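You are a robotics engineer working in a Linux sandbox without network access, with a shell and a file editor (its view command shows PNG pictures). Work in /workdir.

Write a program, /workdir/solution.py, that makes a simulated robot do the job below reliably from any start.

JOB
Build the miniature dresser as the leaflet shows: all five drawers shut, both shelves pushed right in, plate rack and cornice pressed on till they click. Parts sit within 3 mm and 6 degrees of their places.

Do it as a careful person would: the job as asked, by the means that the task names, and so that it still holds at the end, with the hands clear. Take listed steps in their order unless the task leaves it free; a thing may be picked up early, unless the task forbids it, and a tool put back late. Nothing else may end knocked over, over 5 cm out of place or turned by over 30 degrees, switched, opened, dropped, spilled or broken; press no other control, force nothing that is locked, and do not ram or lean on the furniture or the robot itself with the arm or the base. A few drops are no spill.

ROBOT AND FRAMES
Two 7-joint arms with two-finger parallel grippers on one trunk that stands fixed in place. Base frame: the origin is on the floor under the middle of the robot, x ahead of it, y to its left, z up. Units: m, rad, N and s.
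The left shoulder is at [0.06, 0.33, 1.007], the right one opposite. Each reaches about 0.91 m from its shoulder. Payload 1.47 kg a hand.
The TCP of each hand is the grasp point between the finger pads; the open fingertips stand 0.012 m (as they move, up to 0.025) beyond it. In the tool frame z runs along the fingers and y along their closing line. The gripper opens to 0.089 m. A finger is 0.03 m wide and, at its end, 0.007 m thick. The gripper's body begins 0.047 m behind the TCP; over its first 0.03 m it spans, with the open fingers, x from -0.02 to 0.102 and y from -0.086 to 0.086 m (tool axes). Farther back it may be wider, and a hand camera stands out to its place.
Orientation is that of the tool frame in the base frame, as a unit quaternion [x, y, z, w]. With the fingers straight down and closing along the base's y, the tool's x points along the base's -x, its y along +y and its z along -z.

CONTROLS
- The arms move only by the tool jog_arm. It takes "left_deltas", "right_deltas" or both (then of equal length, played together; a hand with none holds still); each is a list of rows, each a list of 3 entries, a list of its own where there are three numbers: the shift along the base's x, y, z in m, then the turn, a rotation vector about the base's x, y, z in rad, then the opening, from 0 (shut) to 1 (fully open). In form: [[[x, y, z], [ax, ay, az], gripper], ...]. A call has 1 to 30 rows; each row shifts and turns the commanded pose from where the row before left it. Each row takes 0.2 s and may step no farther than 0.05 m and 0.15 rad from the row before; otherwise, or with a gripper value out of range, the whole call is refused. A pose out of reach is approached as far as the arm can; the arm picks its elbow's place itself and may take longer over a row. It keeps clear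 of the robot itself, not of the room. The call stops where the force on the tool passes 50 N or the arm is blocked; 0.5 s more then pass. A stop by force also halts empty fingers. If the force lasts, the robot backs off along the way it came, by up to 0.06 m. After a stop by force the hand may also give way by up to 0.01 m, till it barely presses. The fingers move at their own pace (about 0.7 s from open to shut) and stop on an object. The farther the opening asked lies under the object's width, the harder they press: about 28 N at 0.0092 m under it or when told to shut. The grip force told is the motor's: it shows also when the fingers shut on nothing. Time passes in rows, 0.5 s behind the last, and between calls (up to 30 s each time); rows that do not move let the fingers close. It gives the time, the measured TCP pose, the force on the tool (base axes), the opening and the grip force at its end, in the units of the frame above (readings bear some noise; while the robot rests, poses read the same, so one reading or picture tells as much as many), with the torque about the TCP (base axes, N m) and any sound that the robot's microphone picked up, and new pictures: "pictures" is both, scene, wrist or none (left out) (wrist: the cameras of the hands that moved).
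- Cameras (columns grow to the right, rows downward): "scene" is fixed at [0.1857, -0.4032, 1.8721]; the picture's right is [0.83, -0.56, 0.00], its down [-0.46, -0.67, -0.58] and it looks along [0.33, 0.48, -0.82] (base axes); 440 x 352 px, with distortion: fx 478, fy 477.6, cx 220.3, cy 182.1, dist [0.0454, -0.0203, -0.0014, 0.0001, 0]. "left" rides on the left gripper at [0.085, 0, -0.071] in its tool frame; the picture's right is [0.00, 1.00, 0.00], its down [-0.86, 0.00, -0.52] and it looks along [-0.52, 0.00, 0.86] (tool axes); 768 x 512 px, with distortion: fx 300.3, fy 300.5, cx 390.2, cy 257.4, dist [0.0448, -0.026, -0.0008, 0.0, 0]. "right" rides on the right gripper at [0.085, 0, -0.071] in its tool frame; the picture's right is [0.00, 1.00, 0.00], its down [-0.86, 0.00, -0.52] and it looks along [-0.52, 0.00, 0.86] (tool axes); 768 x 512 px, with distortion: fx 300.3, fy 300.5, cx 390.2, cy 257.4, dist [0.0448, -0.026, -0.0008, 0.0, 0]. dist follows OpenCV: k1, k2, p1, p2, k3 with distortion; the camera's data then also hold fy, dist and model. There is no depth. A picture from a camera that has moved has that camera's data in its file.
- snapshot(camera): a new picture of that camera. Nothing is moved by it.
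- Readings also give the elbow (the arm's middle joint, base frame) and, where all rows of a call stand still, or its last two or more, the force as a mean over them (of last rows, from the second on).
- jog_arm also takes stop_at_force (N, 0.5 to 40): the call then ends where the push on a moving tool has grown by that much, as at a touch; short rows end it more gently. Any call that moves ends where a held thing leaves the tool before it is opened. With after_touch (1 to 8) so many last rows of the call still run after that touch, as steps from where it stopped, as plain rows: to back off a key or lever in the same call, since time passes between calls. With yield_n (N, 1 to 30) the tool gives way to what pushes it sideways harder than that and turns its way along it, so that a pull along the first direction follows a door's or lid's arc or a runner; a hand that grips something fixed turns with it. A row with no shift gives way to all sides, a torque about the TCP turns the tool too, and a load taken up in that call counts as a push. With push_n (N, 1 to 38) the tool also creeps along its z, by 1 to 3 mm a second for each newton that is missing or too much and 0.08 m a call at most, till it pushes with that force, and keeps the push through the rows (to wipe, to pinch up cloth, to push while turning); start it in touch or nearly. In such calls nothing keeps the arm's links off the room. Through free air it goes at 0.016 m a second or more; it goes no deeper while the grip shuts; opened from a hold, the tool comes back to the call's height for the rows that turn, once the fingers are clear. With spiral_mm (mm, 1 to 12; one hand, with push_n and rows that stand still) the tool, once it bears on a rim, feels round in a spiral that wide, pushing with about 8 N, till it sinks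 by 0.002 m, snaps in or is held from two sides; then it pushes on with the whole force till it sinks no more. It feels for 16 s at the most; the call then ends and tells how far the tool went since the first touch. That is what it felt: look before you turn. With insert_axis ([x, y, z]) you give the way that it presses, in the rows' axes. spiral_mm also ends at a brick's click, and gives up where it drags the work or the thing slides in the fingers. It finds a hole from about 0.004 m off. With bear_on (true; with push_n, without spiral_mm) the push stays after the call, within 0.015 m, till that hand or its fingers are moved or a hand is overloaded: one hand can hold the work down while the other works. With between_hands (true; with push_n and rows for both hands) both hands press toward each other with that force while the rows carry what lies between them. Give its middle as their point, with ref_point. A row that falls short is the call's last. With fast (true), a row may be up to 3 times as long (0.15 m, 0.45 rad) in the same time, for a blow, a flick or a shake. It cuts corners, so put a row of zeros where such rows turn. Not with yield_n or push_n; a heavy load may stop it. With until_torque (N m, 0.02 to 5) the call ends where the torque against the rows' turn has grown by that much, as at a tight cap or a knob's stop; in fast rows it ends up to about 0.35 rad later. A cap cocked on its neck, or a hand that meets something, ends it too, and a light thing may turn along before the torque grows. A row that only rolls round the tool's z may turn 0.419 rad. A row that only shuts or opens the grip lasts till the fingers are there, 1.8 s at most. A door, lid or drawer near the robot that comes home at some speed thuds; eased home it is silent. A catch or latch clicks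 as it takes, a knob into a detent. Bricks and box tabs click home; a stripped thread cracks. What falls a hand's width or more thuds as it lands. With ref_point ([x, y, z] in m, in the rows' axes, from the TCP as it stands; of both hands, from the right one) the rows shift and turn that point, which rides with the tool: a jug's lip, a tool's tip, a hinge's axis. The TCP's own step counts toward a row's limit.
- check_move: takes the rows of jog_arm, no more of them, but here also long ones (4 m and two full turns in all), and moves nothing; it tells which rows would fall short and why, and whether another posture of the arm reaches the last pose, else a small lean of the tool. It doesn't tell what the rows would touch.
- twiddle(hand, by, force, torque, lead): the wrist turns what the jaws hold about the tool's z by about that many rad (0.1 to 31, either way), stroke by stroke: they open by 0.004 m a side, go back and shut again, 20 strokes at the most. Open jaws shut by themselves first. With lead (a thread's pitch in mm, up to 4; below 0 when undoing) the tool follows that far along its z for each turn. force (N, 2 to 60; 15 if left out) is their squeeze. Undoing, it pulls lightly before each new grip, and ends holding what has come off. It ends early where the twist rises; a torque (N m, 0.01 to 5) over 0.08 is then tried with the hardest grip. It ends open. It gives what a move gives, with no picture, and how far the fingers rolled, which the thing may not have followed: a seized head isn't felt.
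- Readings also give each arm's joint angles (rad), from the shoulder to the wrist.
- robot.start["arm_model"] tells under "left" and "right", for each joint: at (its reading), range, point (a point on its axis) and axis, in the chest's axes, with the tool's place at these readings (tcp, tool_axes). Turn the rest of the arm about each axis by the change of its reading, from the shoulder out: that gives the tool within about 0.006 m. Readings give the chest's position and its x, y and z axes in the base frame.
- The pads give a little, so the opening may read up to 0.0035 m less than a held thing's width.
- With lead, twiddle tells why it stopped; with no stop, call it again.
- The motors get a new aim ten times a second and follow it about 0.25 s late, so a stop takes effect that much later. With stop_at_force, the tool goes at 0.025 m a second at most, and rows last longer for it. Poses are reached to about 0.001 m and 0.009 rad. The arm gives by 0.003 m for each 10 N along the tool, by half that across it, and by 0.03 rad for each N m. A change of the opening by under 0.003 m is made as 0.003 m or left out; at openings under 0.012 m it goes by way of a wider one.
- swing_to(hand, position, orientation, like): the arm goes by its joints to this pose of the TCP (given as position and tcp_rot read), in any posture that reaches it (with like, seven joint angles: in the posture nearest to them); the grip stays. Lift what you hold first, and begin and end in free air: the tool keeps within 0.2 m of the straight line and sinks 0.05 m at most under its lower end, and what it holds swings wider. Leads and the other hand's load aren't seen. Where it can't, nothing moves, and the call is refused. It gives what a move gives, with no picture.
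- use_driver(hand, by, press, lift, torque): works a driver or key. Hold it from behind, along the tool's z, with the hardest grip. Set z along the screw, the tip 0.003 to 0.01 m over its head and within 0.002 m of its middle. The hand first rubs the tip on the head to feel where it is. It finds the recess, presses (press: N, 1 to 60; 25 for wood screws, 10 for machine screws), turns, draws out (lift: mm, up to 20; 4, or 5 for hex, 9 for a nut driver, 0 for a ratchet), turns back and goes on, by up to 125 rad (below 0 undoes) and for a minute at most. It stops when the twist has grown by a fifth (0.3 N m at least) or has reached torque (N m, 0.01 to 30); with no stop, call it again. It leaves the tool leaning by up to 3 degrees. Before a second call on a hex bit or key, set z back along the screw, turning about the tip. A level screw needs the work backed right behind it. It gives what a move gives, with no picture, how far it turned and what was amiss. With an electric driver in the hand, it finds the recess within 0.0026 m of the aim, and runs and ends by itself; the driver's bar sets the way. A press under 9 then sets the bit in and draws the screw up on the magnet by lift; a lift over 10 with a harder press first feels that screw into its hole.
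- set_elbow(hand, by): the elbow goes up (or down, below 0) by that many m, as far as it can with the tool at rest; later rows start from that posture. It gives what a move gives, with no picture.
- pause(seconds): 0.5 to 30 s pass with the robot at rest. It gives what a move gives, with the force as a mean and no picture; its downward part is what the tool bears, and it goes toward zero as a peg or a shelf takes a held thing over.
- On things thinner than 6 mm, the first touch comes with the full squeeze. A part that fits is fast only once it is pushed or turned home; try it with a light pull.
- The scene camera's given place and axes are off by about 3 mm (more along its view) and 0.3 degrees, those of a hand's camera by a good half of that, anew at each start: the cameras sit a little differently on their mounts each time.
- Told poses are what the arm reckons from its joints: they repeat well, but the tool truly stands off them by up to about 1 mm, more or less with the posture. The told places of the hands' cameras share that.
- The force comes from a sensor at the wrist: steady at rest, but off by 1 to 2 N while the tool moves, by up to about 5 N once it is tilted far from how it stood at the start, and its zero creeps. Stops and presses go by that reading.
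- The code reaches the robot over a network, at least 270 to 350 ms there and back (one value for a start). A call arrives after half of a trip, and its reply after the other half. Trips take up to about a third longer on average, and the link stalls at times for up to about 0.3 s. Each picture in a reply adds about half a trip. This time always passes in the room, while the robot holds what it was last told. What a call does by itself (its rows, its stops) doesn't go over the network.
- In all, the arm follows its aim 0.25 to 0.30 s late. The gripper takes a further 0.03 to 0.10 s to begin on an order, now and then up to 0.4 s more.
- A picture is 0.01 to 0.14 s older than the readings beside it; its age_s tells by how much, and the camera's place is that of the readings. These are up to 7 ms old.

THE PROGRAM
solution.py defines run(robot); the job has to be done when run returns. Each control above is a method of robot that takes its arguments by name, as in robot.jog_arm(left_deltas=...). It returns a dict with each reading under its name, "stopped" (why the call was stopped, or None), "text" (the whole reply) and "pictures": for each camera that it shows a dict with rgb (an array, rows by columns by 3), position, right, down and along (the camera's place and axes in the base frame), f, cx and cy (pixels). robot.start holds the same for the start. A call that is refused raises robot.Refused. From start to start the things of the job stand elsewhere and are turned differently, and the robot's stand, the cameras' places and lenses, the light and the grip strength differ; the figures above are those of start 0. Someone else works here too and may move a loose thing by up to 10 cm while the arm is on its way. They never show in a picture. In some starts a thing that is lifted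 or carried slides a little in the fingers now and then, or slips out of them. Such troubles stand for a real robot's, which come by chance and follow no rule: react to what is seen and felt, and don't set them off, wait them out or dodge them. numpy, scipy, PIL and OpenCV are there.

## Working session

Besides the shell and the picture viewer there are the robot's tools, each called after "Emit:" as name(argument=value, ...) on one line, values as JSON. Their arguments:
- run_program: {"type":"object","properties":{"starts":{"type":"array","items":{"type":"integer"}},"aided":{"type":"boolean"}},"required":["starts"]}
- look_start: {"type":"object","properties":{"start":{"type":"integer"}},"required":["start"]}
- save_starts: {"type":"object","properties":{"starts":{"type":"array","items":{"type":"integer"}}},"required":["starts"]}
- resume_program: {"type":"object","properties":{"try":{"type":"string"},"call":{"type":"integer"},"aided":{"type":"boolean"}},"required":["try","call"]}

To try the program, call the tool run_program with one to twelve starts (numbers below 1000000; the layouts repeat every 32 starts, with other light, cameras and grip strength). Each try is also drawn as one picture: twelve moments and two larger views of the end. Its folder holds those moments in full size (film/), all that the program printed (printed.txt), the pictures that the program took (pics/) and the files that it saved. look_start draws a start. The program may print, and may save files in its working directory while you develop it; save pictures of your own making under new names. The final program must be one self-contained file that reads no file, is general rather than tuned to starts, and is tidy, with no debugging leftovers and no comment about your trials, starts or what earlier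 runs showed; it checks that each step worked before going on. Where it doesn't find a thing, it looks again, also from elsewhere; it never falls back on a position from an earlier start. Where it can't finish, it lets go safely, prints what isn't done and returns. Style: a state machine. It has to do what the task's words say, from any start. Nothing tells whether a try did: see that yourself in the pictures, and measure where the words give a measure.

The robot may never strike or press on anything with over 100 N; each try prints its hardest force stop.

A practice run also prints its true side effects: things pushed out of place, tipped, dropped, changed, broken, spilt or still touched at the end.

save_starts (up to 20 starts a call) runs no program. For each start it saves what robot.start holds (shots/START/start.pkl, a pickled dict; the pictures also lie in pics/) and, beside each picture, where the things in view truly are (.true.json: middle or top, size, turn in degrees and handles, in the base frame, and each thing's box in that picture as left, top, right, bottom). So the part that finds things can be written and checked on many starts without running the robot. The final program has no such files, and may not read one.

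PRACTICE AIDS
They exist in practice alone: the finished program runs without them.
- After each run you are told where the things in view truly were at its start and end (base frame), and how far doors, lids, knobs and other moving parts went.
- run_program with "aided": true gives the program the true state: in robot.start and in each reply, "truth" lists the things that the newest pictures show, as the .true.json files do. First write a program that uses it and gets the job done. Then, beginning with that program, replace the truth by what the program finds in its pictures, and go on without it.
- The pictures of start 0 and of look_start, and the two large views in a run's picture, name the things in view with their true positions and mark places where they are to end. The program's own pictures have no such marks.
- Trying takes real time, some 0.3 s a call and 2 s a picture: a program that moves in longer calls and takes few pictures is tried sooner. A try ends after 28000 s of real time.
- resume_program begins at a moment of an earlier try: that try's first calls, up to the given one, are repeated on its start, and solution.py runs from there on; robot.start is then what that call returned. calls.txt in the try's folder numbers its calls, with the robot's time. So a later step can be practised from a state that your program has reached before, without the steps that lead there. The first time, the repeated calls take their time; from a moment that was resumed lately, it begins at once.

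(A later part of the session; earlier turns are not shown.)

```bash
cd /workdir; cat src/75_see.py
```

```text
# ---------------------------------------------------------------- looking

# Ratings from which a part counts as seen, and what a doubtful place is marked down by.
SEEN, SURE, CERTAIN, DOUBT = 0.72, 0.95, 1.1, 0.14
DECIDED = 120
# Where a survey looks, on the table from its front left corner, and with which heading in degrees.
SURVEY = [(0.16, -0.13, 25), (0.12, -0.27, -45), (0.14, -0.4, 30), (0.13, -0.57, -45),
          (0.13, -0.5, 55), (0.3, -0.64, 10), (0.14, -0.74, 20)]
WORK_AREA = np.array([(0, -0.98, 0), (0.5, 0, 0)])


def sights(azimuth, slope, distance, leeway=40):
    """Ways to look at something, costing more the further they are from the given one (degrees and m)."""
    return [((azimuth + aside) * DEG, (slope + steeper) * DEG, distance * longer, abs(aside) / 30 + abs(steeper) / 15 + 4 * (longer - 1))
            for aside in range(-leeway, leeway + 1, 20) for steeper in (-10, 0, 10, 20) for longer in (1, 1.15, 1.35)]


def lays(kind):
    """How a part may lie, in stages from the usual to the odd.

    Each comes with a rating that makes the stage needless, and with how many wrong places are worth trying.
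    """
    def tilted(rest, angle, azimuth):
        T = turn(level(azimuth * DEG) * angle * DEG) @ rest
        return moved(T, -EZ * apply(T, kind.corners)[:, 2].min())

    def raised(rests, *heights):
        return [moved(rest, EZ * (TABLE_TOP + height * MM)) for rest in rests for height in heights]
    on_holder = {SHELF: (13,), RACK: (6,)}.get(kind, ())
    yield np.inf, 5, raised(kind.rests[:1], 0, *on_holder)
    yield SURE, 5, raised(kind.rests[1:], 0, 4, *on_holder * (kind is SHELF))
    yield SEEN + 0.06, 10, raised(kind.rests[:1], 4, 9, 13, 20, 26, 70) + raised(kind.rests[1:], 9, 13, 70)
    for angle in (20, 10, 30):
        yield SEEN + 0.11, 24, raised([tilted(rest, angle, azimuth) for rest in kind.rests for azimuth in range(0, 360, 45)], 2)


def assembled(fitted):
    """The base with the parts of some slots, each so far out."""
    return functools.reduce(lambda kind, slot: kind.joined(slot.kind, slot.out(fitted[slot])), fitted, BASE)


class Observer(Mover):
    """Finds the table and the parts, and keeps track of them.

    Fitted tells for each slot that has its part how far out that is. Done are the slots that have been checked.
    Ghosts are parts as they were believed to lie until a close look didn't show them.
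    """

    def __init__(self, robot):
        super().__init__(robot)
        self.fitted, self.done, self.ghosts = {}, set(), []

    @property
    def dresser(self):
        return next((part for part in self.parts if part.plain is BASE), None)

    def fit(self, slot, out):
        """Takes the part of a slot as riding with the base, so far out; with None, as not being there."""
        self.fitted[slot] = out
        if out is None:
            del self.fitted[slot]
        if self.dresser:
            self.dresser.kind = assembled(self.fitted)
            self.dresser.shape = self.dresser.kind.shape

    def lose(self, part):
        if part is self.dresser:
            self.done.clear()
        super().lose(part)

    def missing(self, kind):
        return KIT[kind] - sum(part.plain is kind for part in self.parts) - sum(slot.kind is kind for slot in self.fitted)

    def others(self, part):
        return [other for other in self.parts if other is not part]

    def hiding(self, part):
        return [*self.others(part), self.leaflet]

    def ghosts_of(self, part):
        return [ghost for ghost in self.ghosts
                if ghost.plain is part.plain and any(near(ghost.T, T, 4, 6) for T in (part.T, part.T @ part.twin))]

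    def snap(self, hand):
        view = self.rig.snap(hand)
        found = table_tint(view, self.bench.T)
        hand.tints += [] if found is None else [found]
        view.table = np.median(hand.tints or [(-0.3, 0.06)], 0)
        return view

    def look(self, points, ways, skip=()):
        """A picture of the points by the best placed empty hand, or None if none gets there."""
        def choose():
            found = (self.vantage(hand, np.array(points), ways, skip) for hand in self.hands if not self.load(hand))
            return min(filter(None, found), key=lambda option: option.cost, default=None)
        option = self.arrive(choose)
        return option and self.snap(option.hand)

    def find_table(self, pictures):
        """Finds the table in one picture of each camera. Tells whether it did."""
        if not all([self.rig.calibrate(hand, pictures[hand.name]) for hand in self.hands]):
            return False
        views = [self.rig.view_of(pictures[hand.name], hand) for hand in self.hands] + [self.rig.view_of(pictures["scene"])]
        relief = Relief(views, (0.55, -0.3), (0.95, 0.1), 0.72, 4 * MM)
        score, T = relief.candidates(BENCH.shape, moved(BENCH.rests[0], EZ * (TABLE_TOP - 0.028)), np.arange(-6, 7) * 0.5 * DEG, 1)[0]
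        bench = Thing(BENCH.shape, T)
        refine([bench], views, [spread((5, 5, 1), (0, 0, 0.4))], wobble=2 * MM, reaches=(5, 4, 3, 2))
        if score > 0.4:
            self.furnish(bench.T, bench.T @ LEAFLET_NEAR[0])
        return score > 0.4

    def find_leaflet(self, views):
        """The leaflet's pose. Its printed columns fit too, so it is sought from several places."""
        trials = [Part(LEAFLET, self.bench.T @ T) for T in LEAFLET_NEAR]
        for trial in trials:
            for reach in (spread((30, 40, 0), (0, 0, 7)), spread((15, 18, 0), (0, 0, 2))):
                search(trial, views, reach, self.parts, 5000)
            refine([trial], views, [spread((5, 5, 0), (0, 0, 1))], self.parts, wobble=1 * MM)
        return max(trials, key=lambda trial: rating(trial, views, self.parts)).T

    def survey(self, aside):
        """Looks over the whole work area, with all headings turned aside by so many degrees."""
        self.unknown = Blocks.of((0, 450, -950, 0, 0, 115 if self.missing(RACK) else 72)).at(self.bench.T)
        self.unknown = sum((LEAFLET.blocks.at(self.bench.T @ T, 0.03) for T in LEAFLET_NEAR[1:3]), self.unknown)
        try:
            views = [self.look(apply(self.bench.T, [(x, y, 0.01)]), sights(azimuth + aside, 60, 0.29)) for x, y, azimuth in SURVEY]
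        finally:
            self.unknown = Blocks()
        views = list(filter(None, views))
        if len(views) < 3:
            raise Trouble("the table can't be looked over")
        refine([self.bench], views, [spread((5, 5, 0.5), (0, 0, 0.4))], self.parts, wobble=1 * MM, reaches=(8, 5, 3, 2))
        self.furnish(self.bench.T, self.find_leaflet(views))
        for view in views:
            self.notice(view)
        self.find(views, *apply(self.bench.T, WORK_AREA))
        self.gone.clear()

    def look_around(self, spot):
        """Looks for missing parts near where one was last; also for those that it may have knocked aside."""
        spot = np.append(spot[:2], TABLE_TOP)
        self.unknown = Blocks([(pose(spot), (0.17, 0.17, 0.06), 0.0)])
        try:
            views = list(filter(None, [self.look([spot], sights(azimuth, 60, 0.27)) for azimuth in (40, -40)]))
        finally:
            self.unknown = Blocks()
        if views:
            for part in self.others(self.dresser):
                beside = not part.hand and part.kind.bulk.at(part.T).distance(spot[None]).min() < 0.06
                if beside and not any(self.track(part, view) for view in self.nearest(part, views)):
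                    self.parts.remove(part)
            self.find(views, spot - 0.17, spot + 0.17, None if len(views) > 1 else 2)

    def nearest(self, part, views, count=4):
        points = apply(part.T, part.shape.corners())
        merits = [view.shows(points, [self.leaflet]).mean() ** 2 / np.linalg.norm(view.camera[:3, 3] - points.mean(0)) for view in views]
        return [views[i] for i in np.argsort(merits)[::-1][:count] if merits[i] > 0]

    def clashes(self, part, others, slack=3 * MM):
        """Whether a part would lie in another, in a fixture, in the air or off the table."""
        inside = apply(part.T, part.kind.balls[0])
        loose = sum((other.kind.bulk.at(self.where(other)) for other in others), Blocks())
        borne = (loose + (HOLDERS + BENCH.blocks).at(self.bench.T)).distance(apply(part.T, part.shape.points)).min() < slack
        return ((loose + self.fixtures).distance(inside).min(1) < -0.5 * MM).mean() > 0.2 or not borne or not self.over_table(inside.mean(0), 0)

    def find(self, views, low, high, stages=None):
        """Adds the missing parts that the views show between two corners. Each ghost of a kind has its odd lays tried sooner."""
        relief, judged = Relief(views, low, high, 0.09), {kind: [] for kind in KIT}
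        kinds = {kind: assembled(self.fitted) if kind is BASE else kind for kind in KIT}
        for stage in list(zip(*(lays(kind) for kind in kinds.values())))[:stages]:
            for plain, (enough, tries, rests) in zip(KIT, stage):
                best = self.best_apart(judged)
                own = [score for score, part in best if part.plain is plain]
                doubt = DOUBT * sum(ghost.plain is plain for ghost in self.ghosts)
                if len(own) < self.missing(plain) or min(own, default=np.inf) < enough + doubt:
                    sure = [part for score, part in best if score > SURE or part.shape.half[0] > kinds[plain].shape.half[0]]
                    judged[plain] += self.judge(relief, plain, kinds[plain], rests, tries, self.parts + sure)
        found = [part for _, part in self.best_apart(judged)]
        self.parts += found
        for part in found:
            close = self.nearest(part, views)
            self.weigh_facing(part, close)
            refine([part], close, [lying(part, 1, 1)], self.others(part), wobble=0.7 * MM)
            self.settle(part)
            part.failed_grips = [slant for ghost in self.ghosts_of(part) for slant in ghost.failed_grips]

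    def judge(self, relief, plain, kind, rests, tries, known):
        """Fits the likeliest places of a kind of part, and rates each.

        A drawer's plain sides fit too easily and count for less, as does the place of a ghost.
        """
        yaws = np.arange(0, 360, 3 if kind.shape.half[0] > 0.04 else 6) * DEG
        places = sorted((item for rest in rests for item in relief.candidates(kind.shape, rest, yaws, 8)), key=lambda item: -item[0])
        parts = (Part(kind, T) for score, T in places if score > 0.35)
        judged = []
        for part in itertools.islice((part for part in parts if not self.clashes(part, known, 7 * MM)), self.missing(plain) + tries):
            part.plain, close = plain, self.nearest(part, relief.views)
            if close:
                search(part, close, lying(part, 3, (5, 5, 3)), known, 600)
                if kind.shape.half[0] > 0.05:
                    slide(part, close, known)
                pair = [part, part.at(part.T @ part.twin)]
                for one in pair:
                    refine([one], close, [lying(one, (3, 3, 2), (2, 2, 3))], known, wobble=0.7 * MM)
                handicap = DOUBT * ((plain in DRAWERS and part.T[2, 2] < 0.7) + len(self.ghosts_of(part)))
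                judged.append(max(((rating(one, close, known) - handicap, one) for one in pair), key=lambda item: item[0]))
        return judged

    def best_apart(self, judged):
        """The best rated of the judged parts that can all be there together."""
        chosen = []
        for score, part in sorted(itertools.chain(*judged.values()), key=lambda item: -item[0]):
            wanted = sum(other.plain is part.plain for _, other in chosen) < self.missing(part.plain)
            if score > SEEN and wanted and not self.clashes(part, self.parts + [other for _, other in chosen]):
                chosen.append((score, part))
        return chosen

    def squared(self, part):
        """A part's pose when levelled on the bare table or, if held, squared with the pads; None if it is far from that.

        A part that has nothing to lean on is levelled from further off.
        """
        if part.hand:
            closing = part.T[:3, np.abs(part.T[1, :3]).argmax()]
            square = turn(np.cross(closing * np.sign(closing[1]), EY)) @ part.T
            return square if near(square, part.T, 5, 2.5) else None
        rest = max(part.kind.rests, key=lambda rest: rest[2, :3] @ part.T[2, :3])
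        square = upright(*apply(part.T, part.shape.centre)[:2], self.bench.T[2, 3], heading((part.T @ inv(rest))[:, 0])) @ rest
        standing = part.plain is BASE and rest is part.kind.rests[0]
        if standing:
            square[:2, 3] = part.T[:2, 3]
        off = np.abs(apply(square, part.kind.corners) - apply(part.T, part.kind.corners))[:, 2].max()
        if 3 * MM < off < 9 * MM and not standing:
            beside = [other for other in self.parts if other.hand or not near(other.T, part.T, 15, 180)]
            props = sum((other.kind.bulk.at(self.where(other)) for other in beside), self.fixtures)
            return square if props.distance(apply(square, part.shape.points)).min() > -1 * MM else None
        return square if off < 9 * MM else None

    def settle(self, part):
        square = self.squared(part)
        part.T = part.T if square is None else square

    def leeway(self, part, mm, degrees):
        """The spreads of a part that may have slid and turned so far on the table or between the pads. The dresser may rock."""
        if self.squared(part) is None:
            return spread(mm, degrees)
        if part.hand:
            return lying(part, (mm, 0.7, mm), (0.15, degrees, 0.15))
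        tilt = 0.7 if part.plain is BASE else 0.1
        return lying(part, (mm, mm, 1.0), (tilt, tilt, degrees))

    def weigh_facing(self, part, views):
        """Counts the views' votes on which way round a part is, and turns it if they tell against it or it would be sunk in the table."""
        sunk = [apply(self.where(part) @ T, part.kind.corners)[:, 2].min() < self.bench.T[2, 3] - 3.5 * MM for T in (np.eye(4), part.twin)]
        part.facing += DECIDED * (int(sunk[1]) - int(sunk[0]))
        by_knob = part.kind in DRAWERS and part.twin[1, 1] < 0
        if by_knob or part.facing < 3 * DECIDED:
            votes = knob_votes if by_knob else facing_votes
            part.facing = min(3 * DECIDED, part.facing + sum(votes(part, part.twin, view, self.hiding(part)) for view in views))
        if part.facing < 0:
            part.T, part.facing = part.T @ part.twin, -part.facing

    def track(self, part, view, may_tilt=True):
        """Fits a known part to a view, searching ever wider as long as that rates clearly better. Tells whether it is there.

        A held part may also have swung round between the pads.
        """
        others, margin = self.hiding(part), 0.08 if part.hand else 0.03
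        best, found, wide = SEEN - 0.05 - margin, None, self.leeway(part, 12, 12)
        stages = [(self.leeway(part, 1.5, 1), 0, 0), (self.leeway(part, 3.5, 3), 1200, 0), (wide, 4000, 0)]
        stages += [(spread(6, 8), 4000, 0)] * may_tilt + [(wide, 4000, swung) for swung in (20, -20, 40, -40, 60, -60) if part.hand]
        for reach, tries, swung in stages:
            if swung and best > SURE:
                break
            trial = part.at(turned_about(part.T, EZ * 0.01, EY * swung * DEG))
            if tries or part.plain is BASE:
                self.settle(trial)
            if tries:
                search(trial, [view], reach, others, tries)
            if tries and part.plain in (SHELF, CORNICE):
                refine([trial], [view], [reach / 1.5], others, reaches=(3, 2))
                slide(trial, [view], others)
            refine([trial], [view], [reach / 1.5], others)
            score = rating(trial, [view], others)
            if score > best + margin:
                best, found = score, trial.T
            if best > CERTAIN + 0.05 * (not tries):
                break
        part.T = part.T if found is None else found
        return found is not None

    def follow(self, part, view):
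        """Tracks a part and weighs its facing. One that doesn't show may be the other way round. Tells whether it is there."""
        believed = part.T
        if not self.track(part, view):
            part.T = believed @ part.twin
            if part.facing >= 3 * DECIDED or not self.track(part, view):
                part.T = believed
                return False
            part.facing = 0.0
        self.weigh_facing(part, [view])
        return True

    def tie(self, view, part):
        """Moves a view's camera, which may be off by a few mm, so that it shows a part where that is believed.

        Tells whether it then does.
        """
        seen, others = part.at(part.T), self.others(part)
        search(seen, [view], spread(4, 0.3), others, 2000)
        refine([seen], [view], [spread(3, 0.3)], others)
        shown = rating(seen, [view], others) > SEEN
        if shown:
            view.camera = part.pose_in(view) @ inv(seen.pose_in(view)) @ view.camera
        return shown

    def notice(self, view, skip=()):
        """Forgets the lying parts that a view should show and doesn't."""
        for part in [part for part in self.parts if not part.hand and part not in skip]:
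            votes = colour_votes(part, view, self.parts)
            in_sight = len(votes) > 300 and view.shows(apply(part.T, part.shape.corners())).mean() > 0.7
            if in_sight and votes.mean() < -0.45 and support(part, [view], self.parts, 2.0) < 0.35:
                self.lose(part)
```

```bash
cd /workdir; cat dev/sub.py; grep -n "MOUNT" src/*.py; cat src/45_hand.py; cat src/60_rig.py; cat dev/sim.py
```

```text
def sub(f,a,b):
    f='/workdir/'+f; s=open(f).read(); assert s.count(a)==1,(f,s.count(a),a); open(f,'w').write(s.replace(a,b,1))
def cut(f,start,end,new):
    """replaces from the text start up to (not including) the text end; end None = to the end of the file"""
    f='/workdir/'+f; s=open(f).read(); assert s.count(start)==1,(f,s.count(start),start); i=s.index(start); j=len(s) if end is None else s.index(end,i+1)
    open(f,'w').write(s[:i]+new+s[j:])
src/45_hand.py:6:MOUNT = pose((0.085, 0, -0.071), axes((-0.517, 0, 0.856), (-0.856, 0, -0.517)))
src/60_rig.py:26:        self.asked, self.mount, self.tints, self.shunned = OPEN, MOUNT, [], []
src/60_rig.py:136:            tools[hand.name] = hand.T = told @ inv(MOUNT)
src/60_rig.py:146:        fingers, view = Thing(finger_outline(hand.width), np.eye(4)), View(picture, MOUNT)
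src/60_rig.py:149:        hand.mount = inv(fingers.T) @ MOUNT
src/80_choose.py:279:            return 3 * max(0, 0.4 - grip[1, 2]) if apply(grip, MOUNT[:3, 3])[1] < -0.015 else np.inf


# ---------------------------------------------------------------- the hand

OPEN = 0.0888
MOUNT = pose((0.085, 0, -0.071), axes((-0.517, 0, 0.856), (-0.856, 0, -0.517)))


def tip(width):
    """How far the fingertips stand beyond the TCP at this opening."""
    return np.sqrt(0.055 ** 2 - (width / 2 - 0.009) ** 2) - 0.0307


@functools.lru_cache(None)
def hand_blocks(width_mm):
    """The finger blades, and the rest of the hand, in the tool's frame."""
    y, z = width_mm / 2, tip(width_mm * MM) / MM
    blade = Blocks.of((-16, 16, y, y + 7, z - 39, z), (-10, 10, y + 5, y + 14, z - 39, z - 9))
    links = Blocks.of((-18, 18, y, y + 22, z - 56, z - 37), (-16, 16, y + 5, y + 33, z - 72, z - 54),
                      (-13, 13, 30, 52 + 0.78 * y, -88, z - 68))
    body = Blocks.of((-28, 28, -48, 48, -85, -49), (-38, 38, -50, 50, -155, -80), (-57, -33, -17, 17, -120, -85),
                     (70, 110, -22, 22, -102, -64), (35, 80, -15, 15, -135, -95))
    other = turn(EZ * np.pi)
    wrist = Blocks.rod(-0.17 * EZ, -0.26 * EZ, 0.042)
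    return blade + blade.at(other), links + links.at(other) + body + wrist


def hand_shape(width):
    return sum(hand_blocks(round(width / MM)), Blocks())


@functools.lru_cache(None)
def hand_balls(width_mm):
    blades, rest = hand_blocks(width_mm)
    bulk = Blocks(rest.rows[:-1]).at(np.eye(4), 3 * MM)
    wrist = np.outer(np.linspace(-0.17, -0.27, 4), EZ), np.full(4, 0.05)
    return tuple(np.concatenate(part) for part in zip(blades.balls(), bulk.balls(), wrist))


def finger_outline(width):
    """The edges of both fingers that stand out in the hand's own camera."""
    y = width / MM / 2
    ends = np.array([((-14.3, y, 6), (-14.3, y, -23)), ((-12, y, 10.25), (11, y, 10.25)),
                     ((14.5, y + 3.2, 11), (14.5, y + 6, 11)), ((16, y + 7.1, 7), (16, y + 7.1, -1))]) * MM
    lines = list(zip([*ends, *ends * (1, -1, 1)], (20, 16, 6, 10) * 2))
    return SimpleNamespace(points=np.vstack([np.linspace(a, b, n) for (a, b), n in lines]),
                           dirs=np.vstack([[unit(b - a)] * n for (a, b), n in lines]),
                           hides=lambda eye, points: np.zeros(len(points), bool))


# ---------------------------------------------------------------- the robot

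class Trouble(Exception):
    """A step didn't go as it should."""


class Blocked(Trouble):
    """An arm can't get to a posture."""


class Hand:
    """One arm with its gripper and its camera, as last read. Aim is the pose that the tool was last told."""

    # The balls that cover the arm: the link that carries each, its place from that link's joint and its radius (mm).
    # They run from the foot to the hand. The last ones cover what stands out sideways, and are mirrored for the left arm.
    BALLS = np.array([(0, 0, 0, -150, 75), (0, 0, 0, 0, 90), (2, 0, 0, 117, 65), (2, 0, 0, 205, 65), (3, 0, 5, 0, 75),
                      (3, -62, 0, 75, 65), (3, -78, 0, 144, 60), (3, -78, 0, 205, 60), (3, -78, 0, 274, 50), (5, 0, 5, 0, 70), (5, -50, 0, 0, 65),
                      (1, 0, 65, 0, 68), (1, 0, 70, 95, 62), (3, 0, -70, 0, 68), (3, -68, -60, 45, 64),
                      (4, 0, -45, -105, 45), (4, 0, -55, -55, 45), (4, 0, -50, 0, 56)])
    RADII = BALLS[:, 4] * MM

    def __init__(self, name, start):
        self.name, self.arm = name, Arm(start["arm_model"][name], start["chest position"])
        self.asked, self.mount, self.tints, self.shunned = OPEN, MOUNT, [], []
        self.read(start)
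        self.aim = self.T

    def read(self, reply):
        name = self.name
        if name + "_position" in reply:
            self.T = pose(reply[name + "_position"], Rotation.from_quat(reply[name + "_tcp_rot"]).as_matrix())
            self.q, self.width = np.array(reply[name + "_joint angles"]), reply[name + "_gripper_width"]
            self.force = np.array(reply.get(name + "_mean force", reply[name + "_ft_force"]))

    def reckon_aim(self, stopped):
        """A stop makes the pose reached the aim. Otherwise only an arm that presses on something stands off its aim."""
        if stopped:
            self.aim = self.T
        elif np.linalg.norm(self.force) < 3:
            self.aim = blend(self.aim, self.T, 0.2) if near(self.aim, self.T, 1.5, 1) else self.T

    def links(self, q):
        """For rows of joint angles: the centres of the balls that cover the arm, and the tool's poses."""
        R, elbow, wrist, tool = self.arm.frames(q)
        joints = [self.arm.shoulder] * 3 + [elbow, wrist, wrist]
        places = self.BALLS[:, 1:4] * (1, self.arm.sign[0], 1) * MM
        return np.stack([joints[link] + R[link] @ place for link, place in zip(self.BALLS[:, 0], places)], 1), tool

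    def blocks(self, q=None, width=None):
        """The arm and the hand as an obstacle, as they stand or in the given posture."""
        centres, tool = self.links(self.q if q is None else q)
        blades, rest = hand_blocks(round((self.width if width is None else width) / MM))
        return (blades + rest).at(self.T if q is None else tool[0]) + Blocks(
            (pose(centre), (0, 0, 0), radius) for centre, radius in zip(centres[0], self.RADII))

    def screens(self):
        """What of the arm and the hand can hide things."""
        centres = self.links(self.q)[0][0]
        blades, rest = hand_blocks(round(self.width / MM))
        rods = [Blocks.rod(centres[a], centres[b], 0.05) for a, b in ((1, 4), (5, 9), (9, 10))]
        return sum(rods, (blades + rest).at(self.T, 0.8 * MM))


class Rig:
    """Talks to the robot and keeps its readings."""

    def __init__(self, robot):
        self.robot = robot
        self.left, self.right = self.hands = Hand("left", robot.start), Hand("right", robot.start)
        self.reply, self.clicks = robot.start, 0

    def other(self, hand):
        return self.right if hand is self.left else self.left

    def call(self, control, **arguments):
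        try:
            self.reply = getattr(self.robot, control)(**arguments)
        except self.robot.Refused as refusal:
            raise Blocked(f"the robot refused a move ({refusal})") from None
        for hand in self.hands:
            hand.read(self.reply)
        self.clicks += any(sound in str(self.reply.get("heard")) for sound in ("snap", "click"))
        return self.reply.get("stopped")

    def rows(self, hand, rows, **options):
        """Plays rows of a shift and a turn. Tells why the robot stopped short, if it did."""
        for start in range(0, len(rows), 30):
            deltas, aim = [], hand.aim
            for step, spin_by in rows[start:start + 30]:
                deltas.append([list(map(float, step)), list(map(float, spin_by)), min(1.0, float(hand.asked / OPEN))])
                aim = moved(turned_about(aim, aim[:3, 3], spin_by), step)
            stopped = self.call("jog_arm", **{hand.name + "_deltas": deltas}, **options)
            hand.aim = aim
            hand.reckon_aim(stopped)
            if stopped:
                self.other(hand).reckon_aim(False)
                return stopped
        return None

    def jog(self, hand, poses, pace=0.015, **options):
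        """Moves the tool straight from pose to pose, and lets it come to rest."""
        rows, last = [], hand.aim
        for T in poses:
            step, spin_by = T[:3, 3] - last[:3, 3], rotvec(T @ inv(last))
            count = int(np.ceil(max(np.linalg.norm(step) / pace, np.linalg.norm(spin_by) / min(0.13, 10 * pace), 1e-3)))
            rows += [(step / count, spin_by / count)] * count
            last = T
        return self.rows(hand, rows + [(np.zeros(3), np.zeros(3))], **options)

    def grip(self, hand, width):
        hand.asked = min(OPEN, width)
        return self.rows(hand, [(np.zeros(3), np.zeros(3))] * 2)

    def swing(self, hand, q, T=None, splits=2):
        """Swings an arm to a posture; in two halves if the robot finds no way there at once."""
        T = hand.arm.tool(q) if T is None else T
        try:
            stopped = self.call("swing_to", hand=hand.name, position=T[:3, 3].tolist(),
                                orientation=Rotation.from_matrix(T[:3, :3]).as_quat().tolist(), like=q.tolist())
        except Blocked:
            if not splits:
                raise
            return self.swing(hand, (hand.q + q) / 2, None, splits - 1) or self.swing(hand, q, T, splits - 1)
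        hand.aim = T if near(T, hand.T, 1.5, 1) else hand.T
        if not stopped and joint_distance(hand.q, q) > 0.6:
            raise Blocked(f"the {hand.name} arm has taken another posture")
        return stopped

    def view_of(self, picture, hand=None):
        told = pose(picture["position"], Rotation.from_matrix(
            np.column_stack([picture["right"], picture["down"], picture["along"]])).as_matrix())
        tools = {each.name: each.T for each in self.hands}
        if hand:
            tools[hand.name] = hand.T = told @ inv(MOUNT)
        screens = self.left.screens() + self.right.screens()
        return View(picture, hand.T @ hand.mount if hand else told, tools, screens)

    def snap(self, hand):
        self.call("snapshot", camera=hand.name)
        return self.view_of(self.reply["pictures"][hand.name], hand)

    def calibrate(self, hand, picture):
        """Finds where the camera truly sits from where it shows the fingers. Tells whether it did."""
        fingers, view = Thing(finger_outline(hand.width), np.eye(4)), View(picture, MOUNT)
        search(fingers, [view], spread(7, 0), count=3000)
        refine([fingers], [view], [spread(3, 0)], priors=[np.eye(4)])
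        hand.mount = inv(fingers.T) @ MOUNT
        return support(fingers, [view]) > 0.6
# kinematic dry run of the whole flow with perfect sight: sim.py "[layouts]" [-v]
exec(open('/workdir/dev/mock.py').read().split("if __name__")[0])
import traceback
V='-v' in sys.argv
class Robot:
    class Refused(Exception): pass
    def __init__(s,n): s.start=Fake(n).start; s.t=0; s.calls=0
    def bind(s,w):
        s.w=w; s.q={h.name:h.q.copy() for h in w.hands}; s.T={h.name:h.T.copy() for h in w.hands}; s.wd={h.name:OPEN for h in w.hands}; s.arm={h.name:h.arm for h in w.hands}; s.stop={h.name:0 for h in w.hands}
    def rep(s):
        s.calls+=1; d={'text':'','stopped':None}
        for n in s.q: d.update({n+'_position':s.T[n][:3,3],n+'_tcp_rot':Rotation.from_matrix(s.T[n][:3,:3]).as_quat(),n+'_joint angles':s.q[n],n+'_gripper_width':s.wd[n],n+'_ft_force':np.zeros(3)})
        return d
    def jog_arm(s,left_deltas=None,right_deltas=None,**k):
        n,rows=('left',left_deltas) if left_deltas else ('right',right_deltas); P=[]
        for a,b,g in rows:
            assert np.linalg.norm(a)<=0.05 and np.linalg.norm(b)<=0.15
            s.T[n]=moved(turned_about(s.T[n],s.T[n][:3,3],b),a); P.append(s.T[n])
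        tr,ok=s.arm[n].follow(s.q[n],P); s.q[n]=tr[0,-1]; s.t+=0.2*len(rows)+0.9
        if s.arm[n].slack(s.q[n])[0]<0: print('    joint limit',n,s.q[n].round(2))
        if g>0: s.stop[n]=0
        s.wd[n]=max(g*OPEN,s.stop[n]); return s.rep()
    def swing_to(s,hand,position,orientation,like):
        s.T[hand]=pose(position,Rotation.from_quat(orientation).as_matrix()); s.q[hand]=np.array(like); s.t+=3; return s.rep()
class Dry(Builder):
    def snap(s,hand): s.rig.robot.t+=0.6; return 1
    def track(s,*a,**k): return True
    def weigh_facing(s,*a): pass
    def notice(s,*a): pass
    def refresh(s,*a): return True
    def measure(s,*a): pass
    def bear(s,*a): s.rig.clicks+=1
    def tie(s,*a): return True
    def gauge(s,*a): return 1e-4
    def on_orient(s): return State.PLAN
    def lose(s,part): print('    lose',part.kind.name); part.T,part.hand=s.where(part),None; rest=part.kind.rests[0]; part.T=upright(*part.T[:2,3],0.73,heading(part.T[:,0]))@rest
    def close(s,hand,least,most,name): s.rig.robot.stop[hand.name]=least; Builder.close(s,hand,least,most,name)
    def move_for(s,part,site):
        t=time.time(); m=Builder.move_for(s,part,site)
        if not part.hand: s.notes.append(part.kind.name[:2]+('?' if not m else ('' if m.drop.aim.slot else '>')+m.pick.hand.name[0].upper()+('+' if m.meeting else '')))
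        if V: print('  ',s.slot.name,'|',part.kind.name,tell(m) if m and m.pick.slant else m and 'held', '%.0fs'%(time.time()-t),flush=True)
        return m
    def hold_down(s,*a):
        r=Builder.hold_down(s,*a)
        if not r: s.notes.append('NOBRACE')
        return r
    def watch(s,*a):
        r=Builder.watch(s,*a)
        if not r: s.notes.append('NOWATCH')
        return r
    def put_down(s,*a): s.notes.append('DUMP'); Builder.put_down(s,*a)
if __name__=='__main__':
  for n in eval(sys.argv[1]):
    w0=world(n); r=Robot(n); w=Dry(r); r.bind(w); w.furnish(w0.bench.T,w0.leaflet.T); w.parts=w0.parts; w.notes=[]; w.searches=3
    for p in w.parts: p.facing=999
    t=time.time()
    try: w.run()
    except Exception: traceback.print_exc()
    print(n,len(w.done),'cpu %.0f t %.0f'%(time.time()-t,r.t),' '.join(w.notes),flush=True)
```

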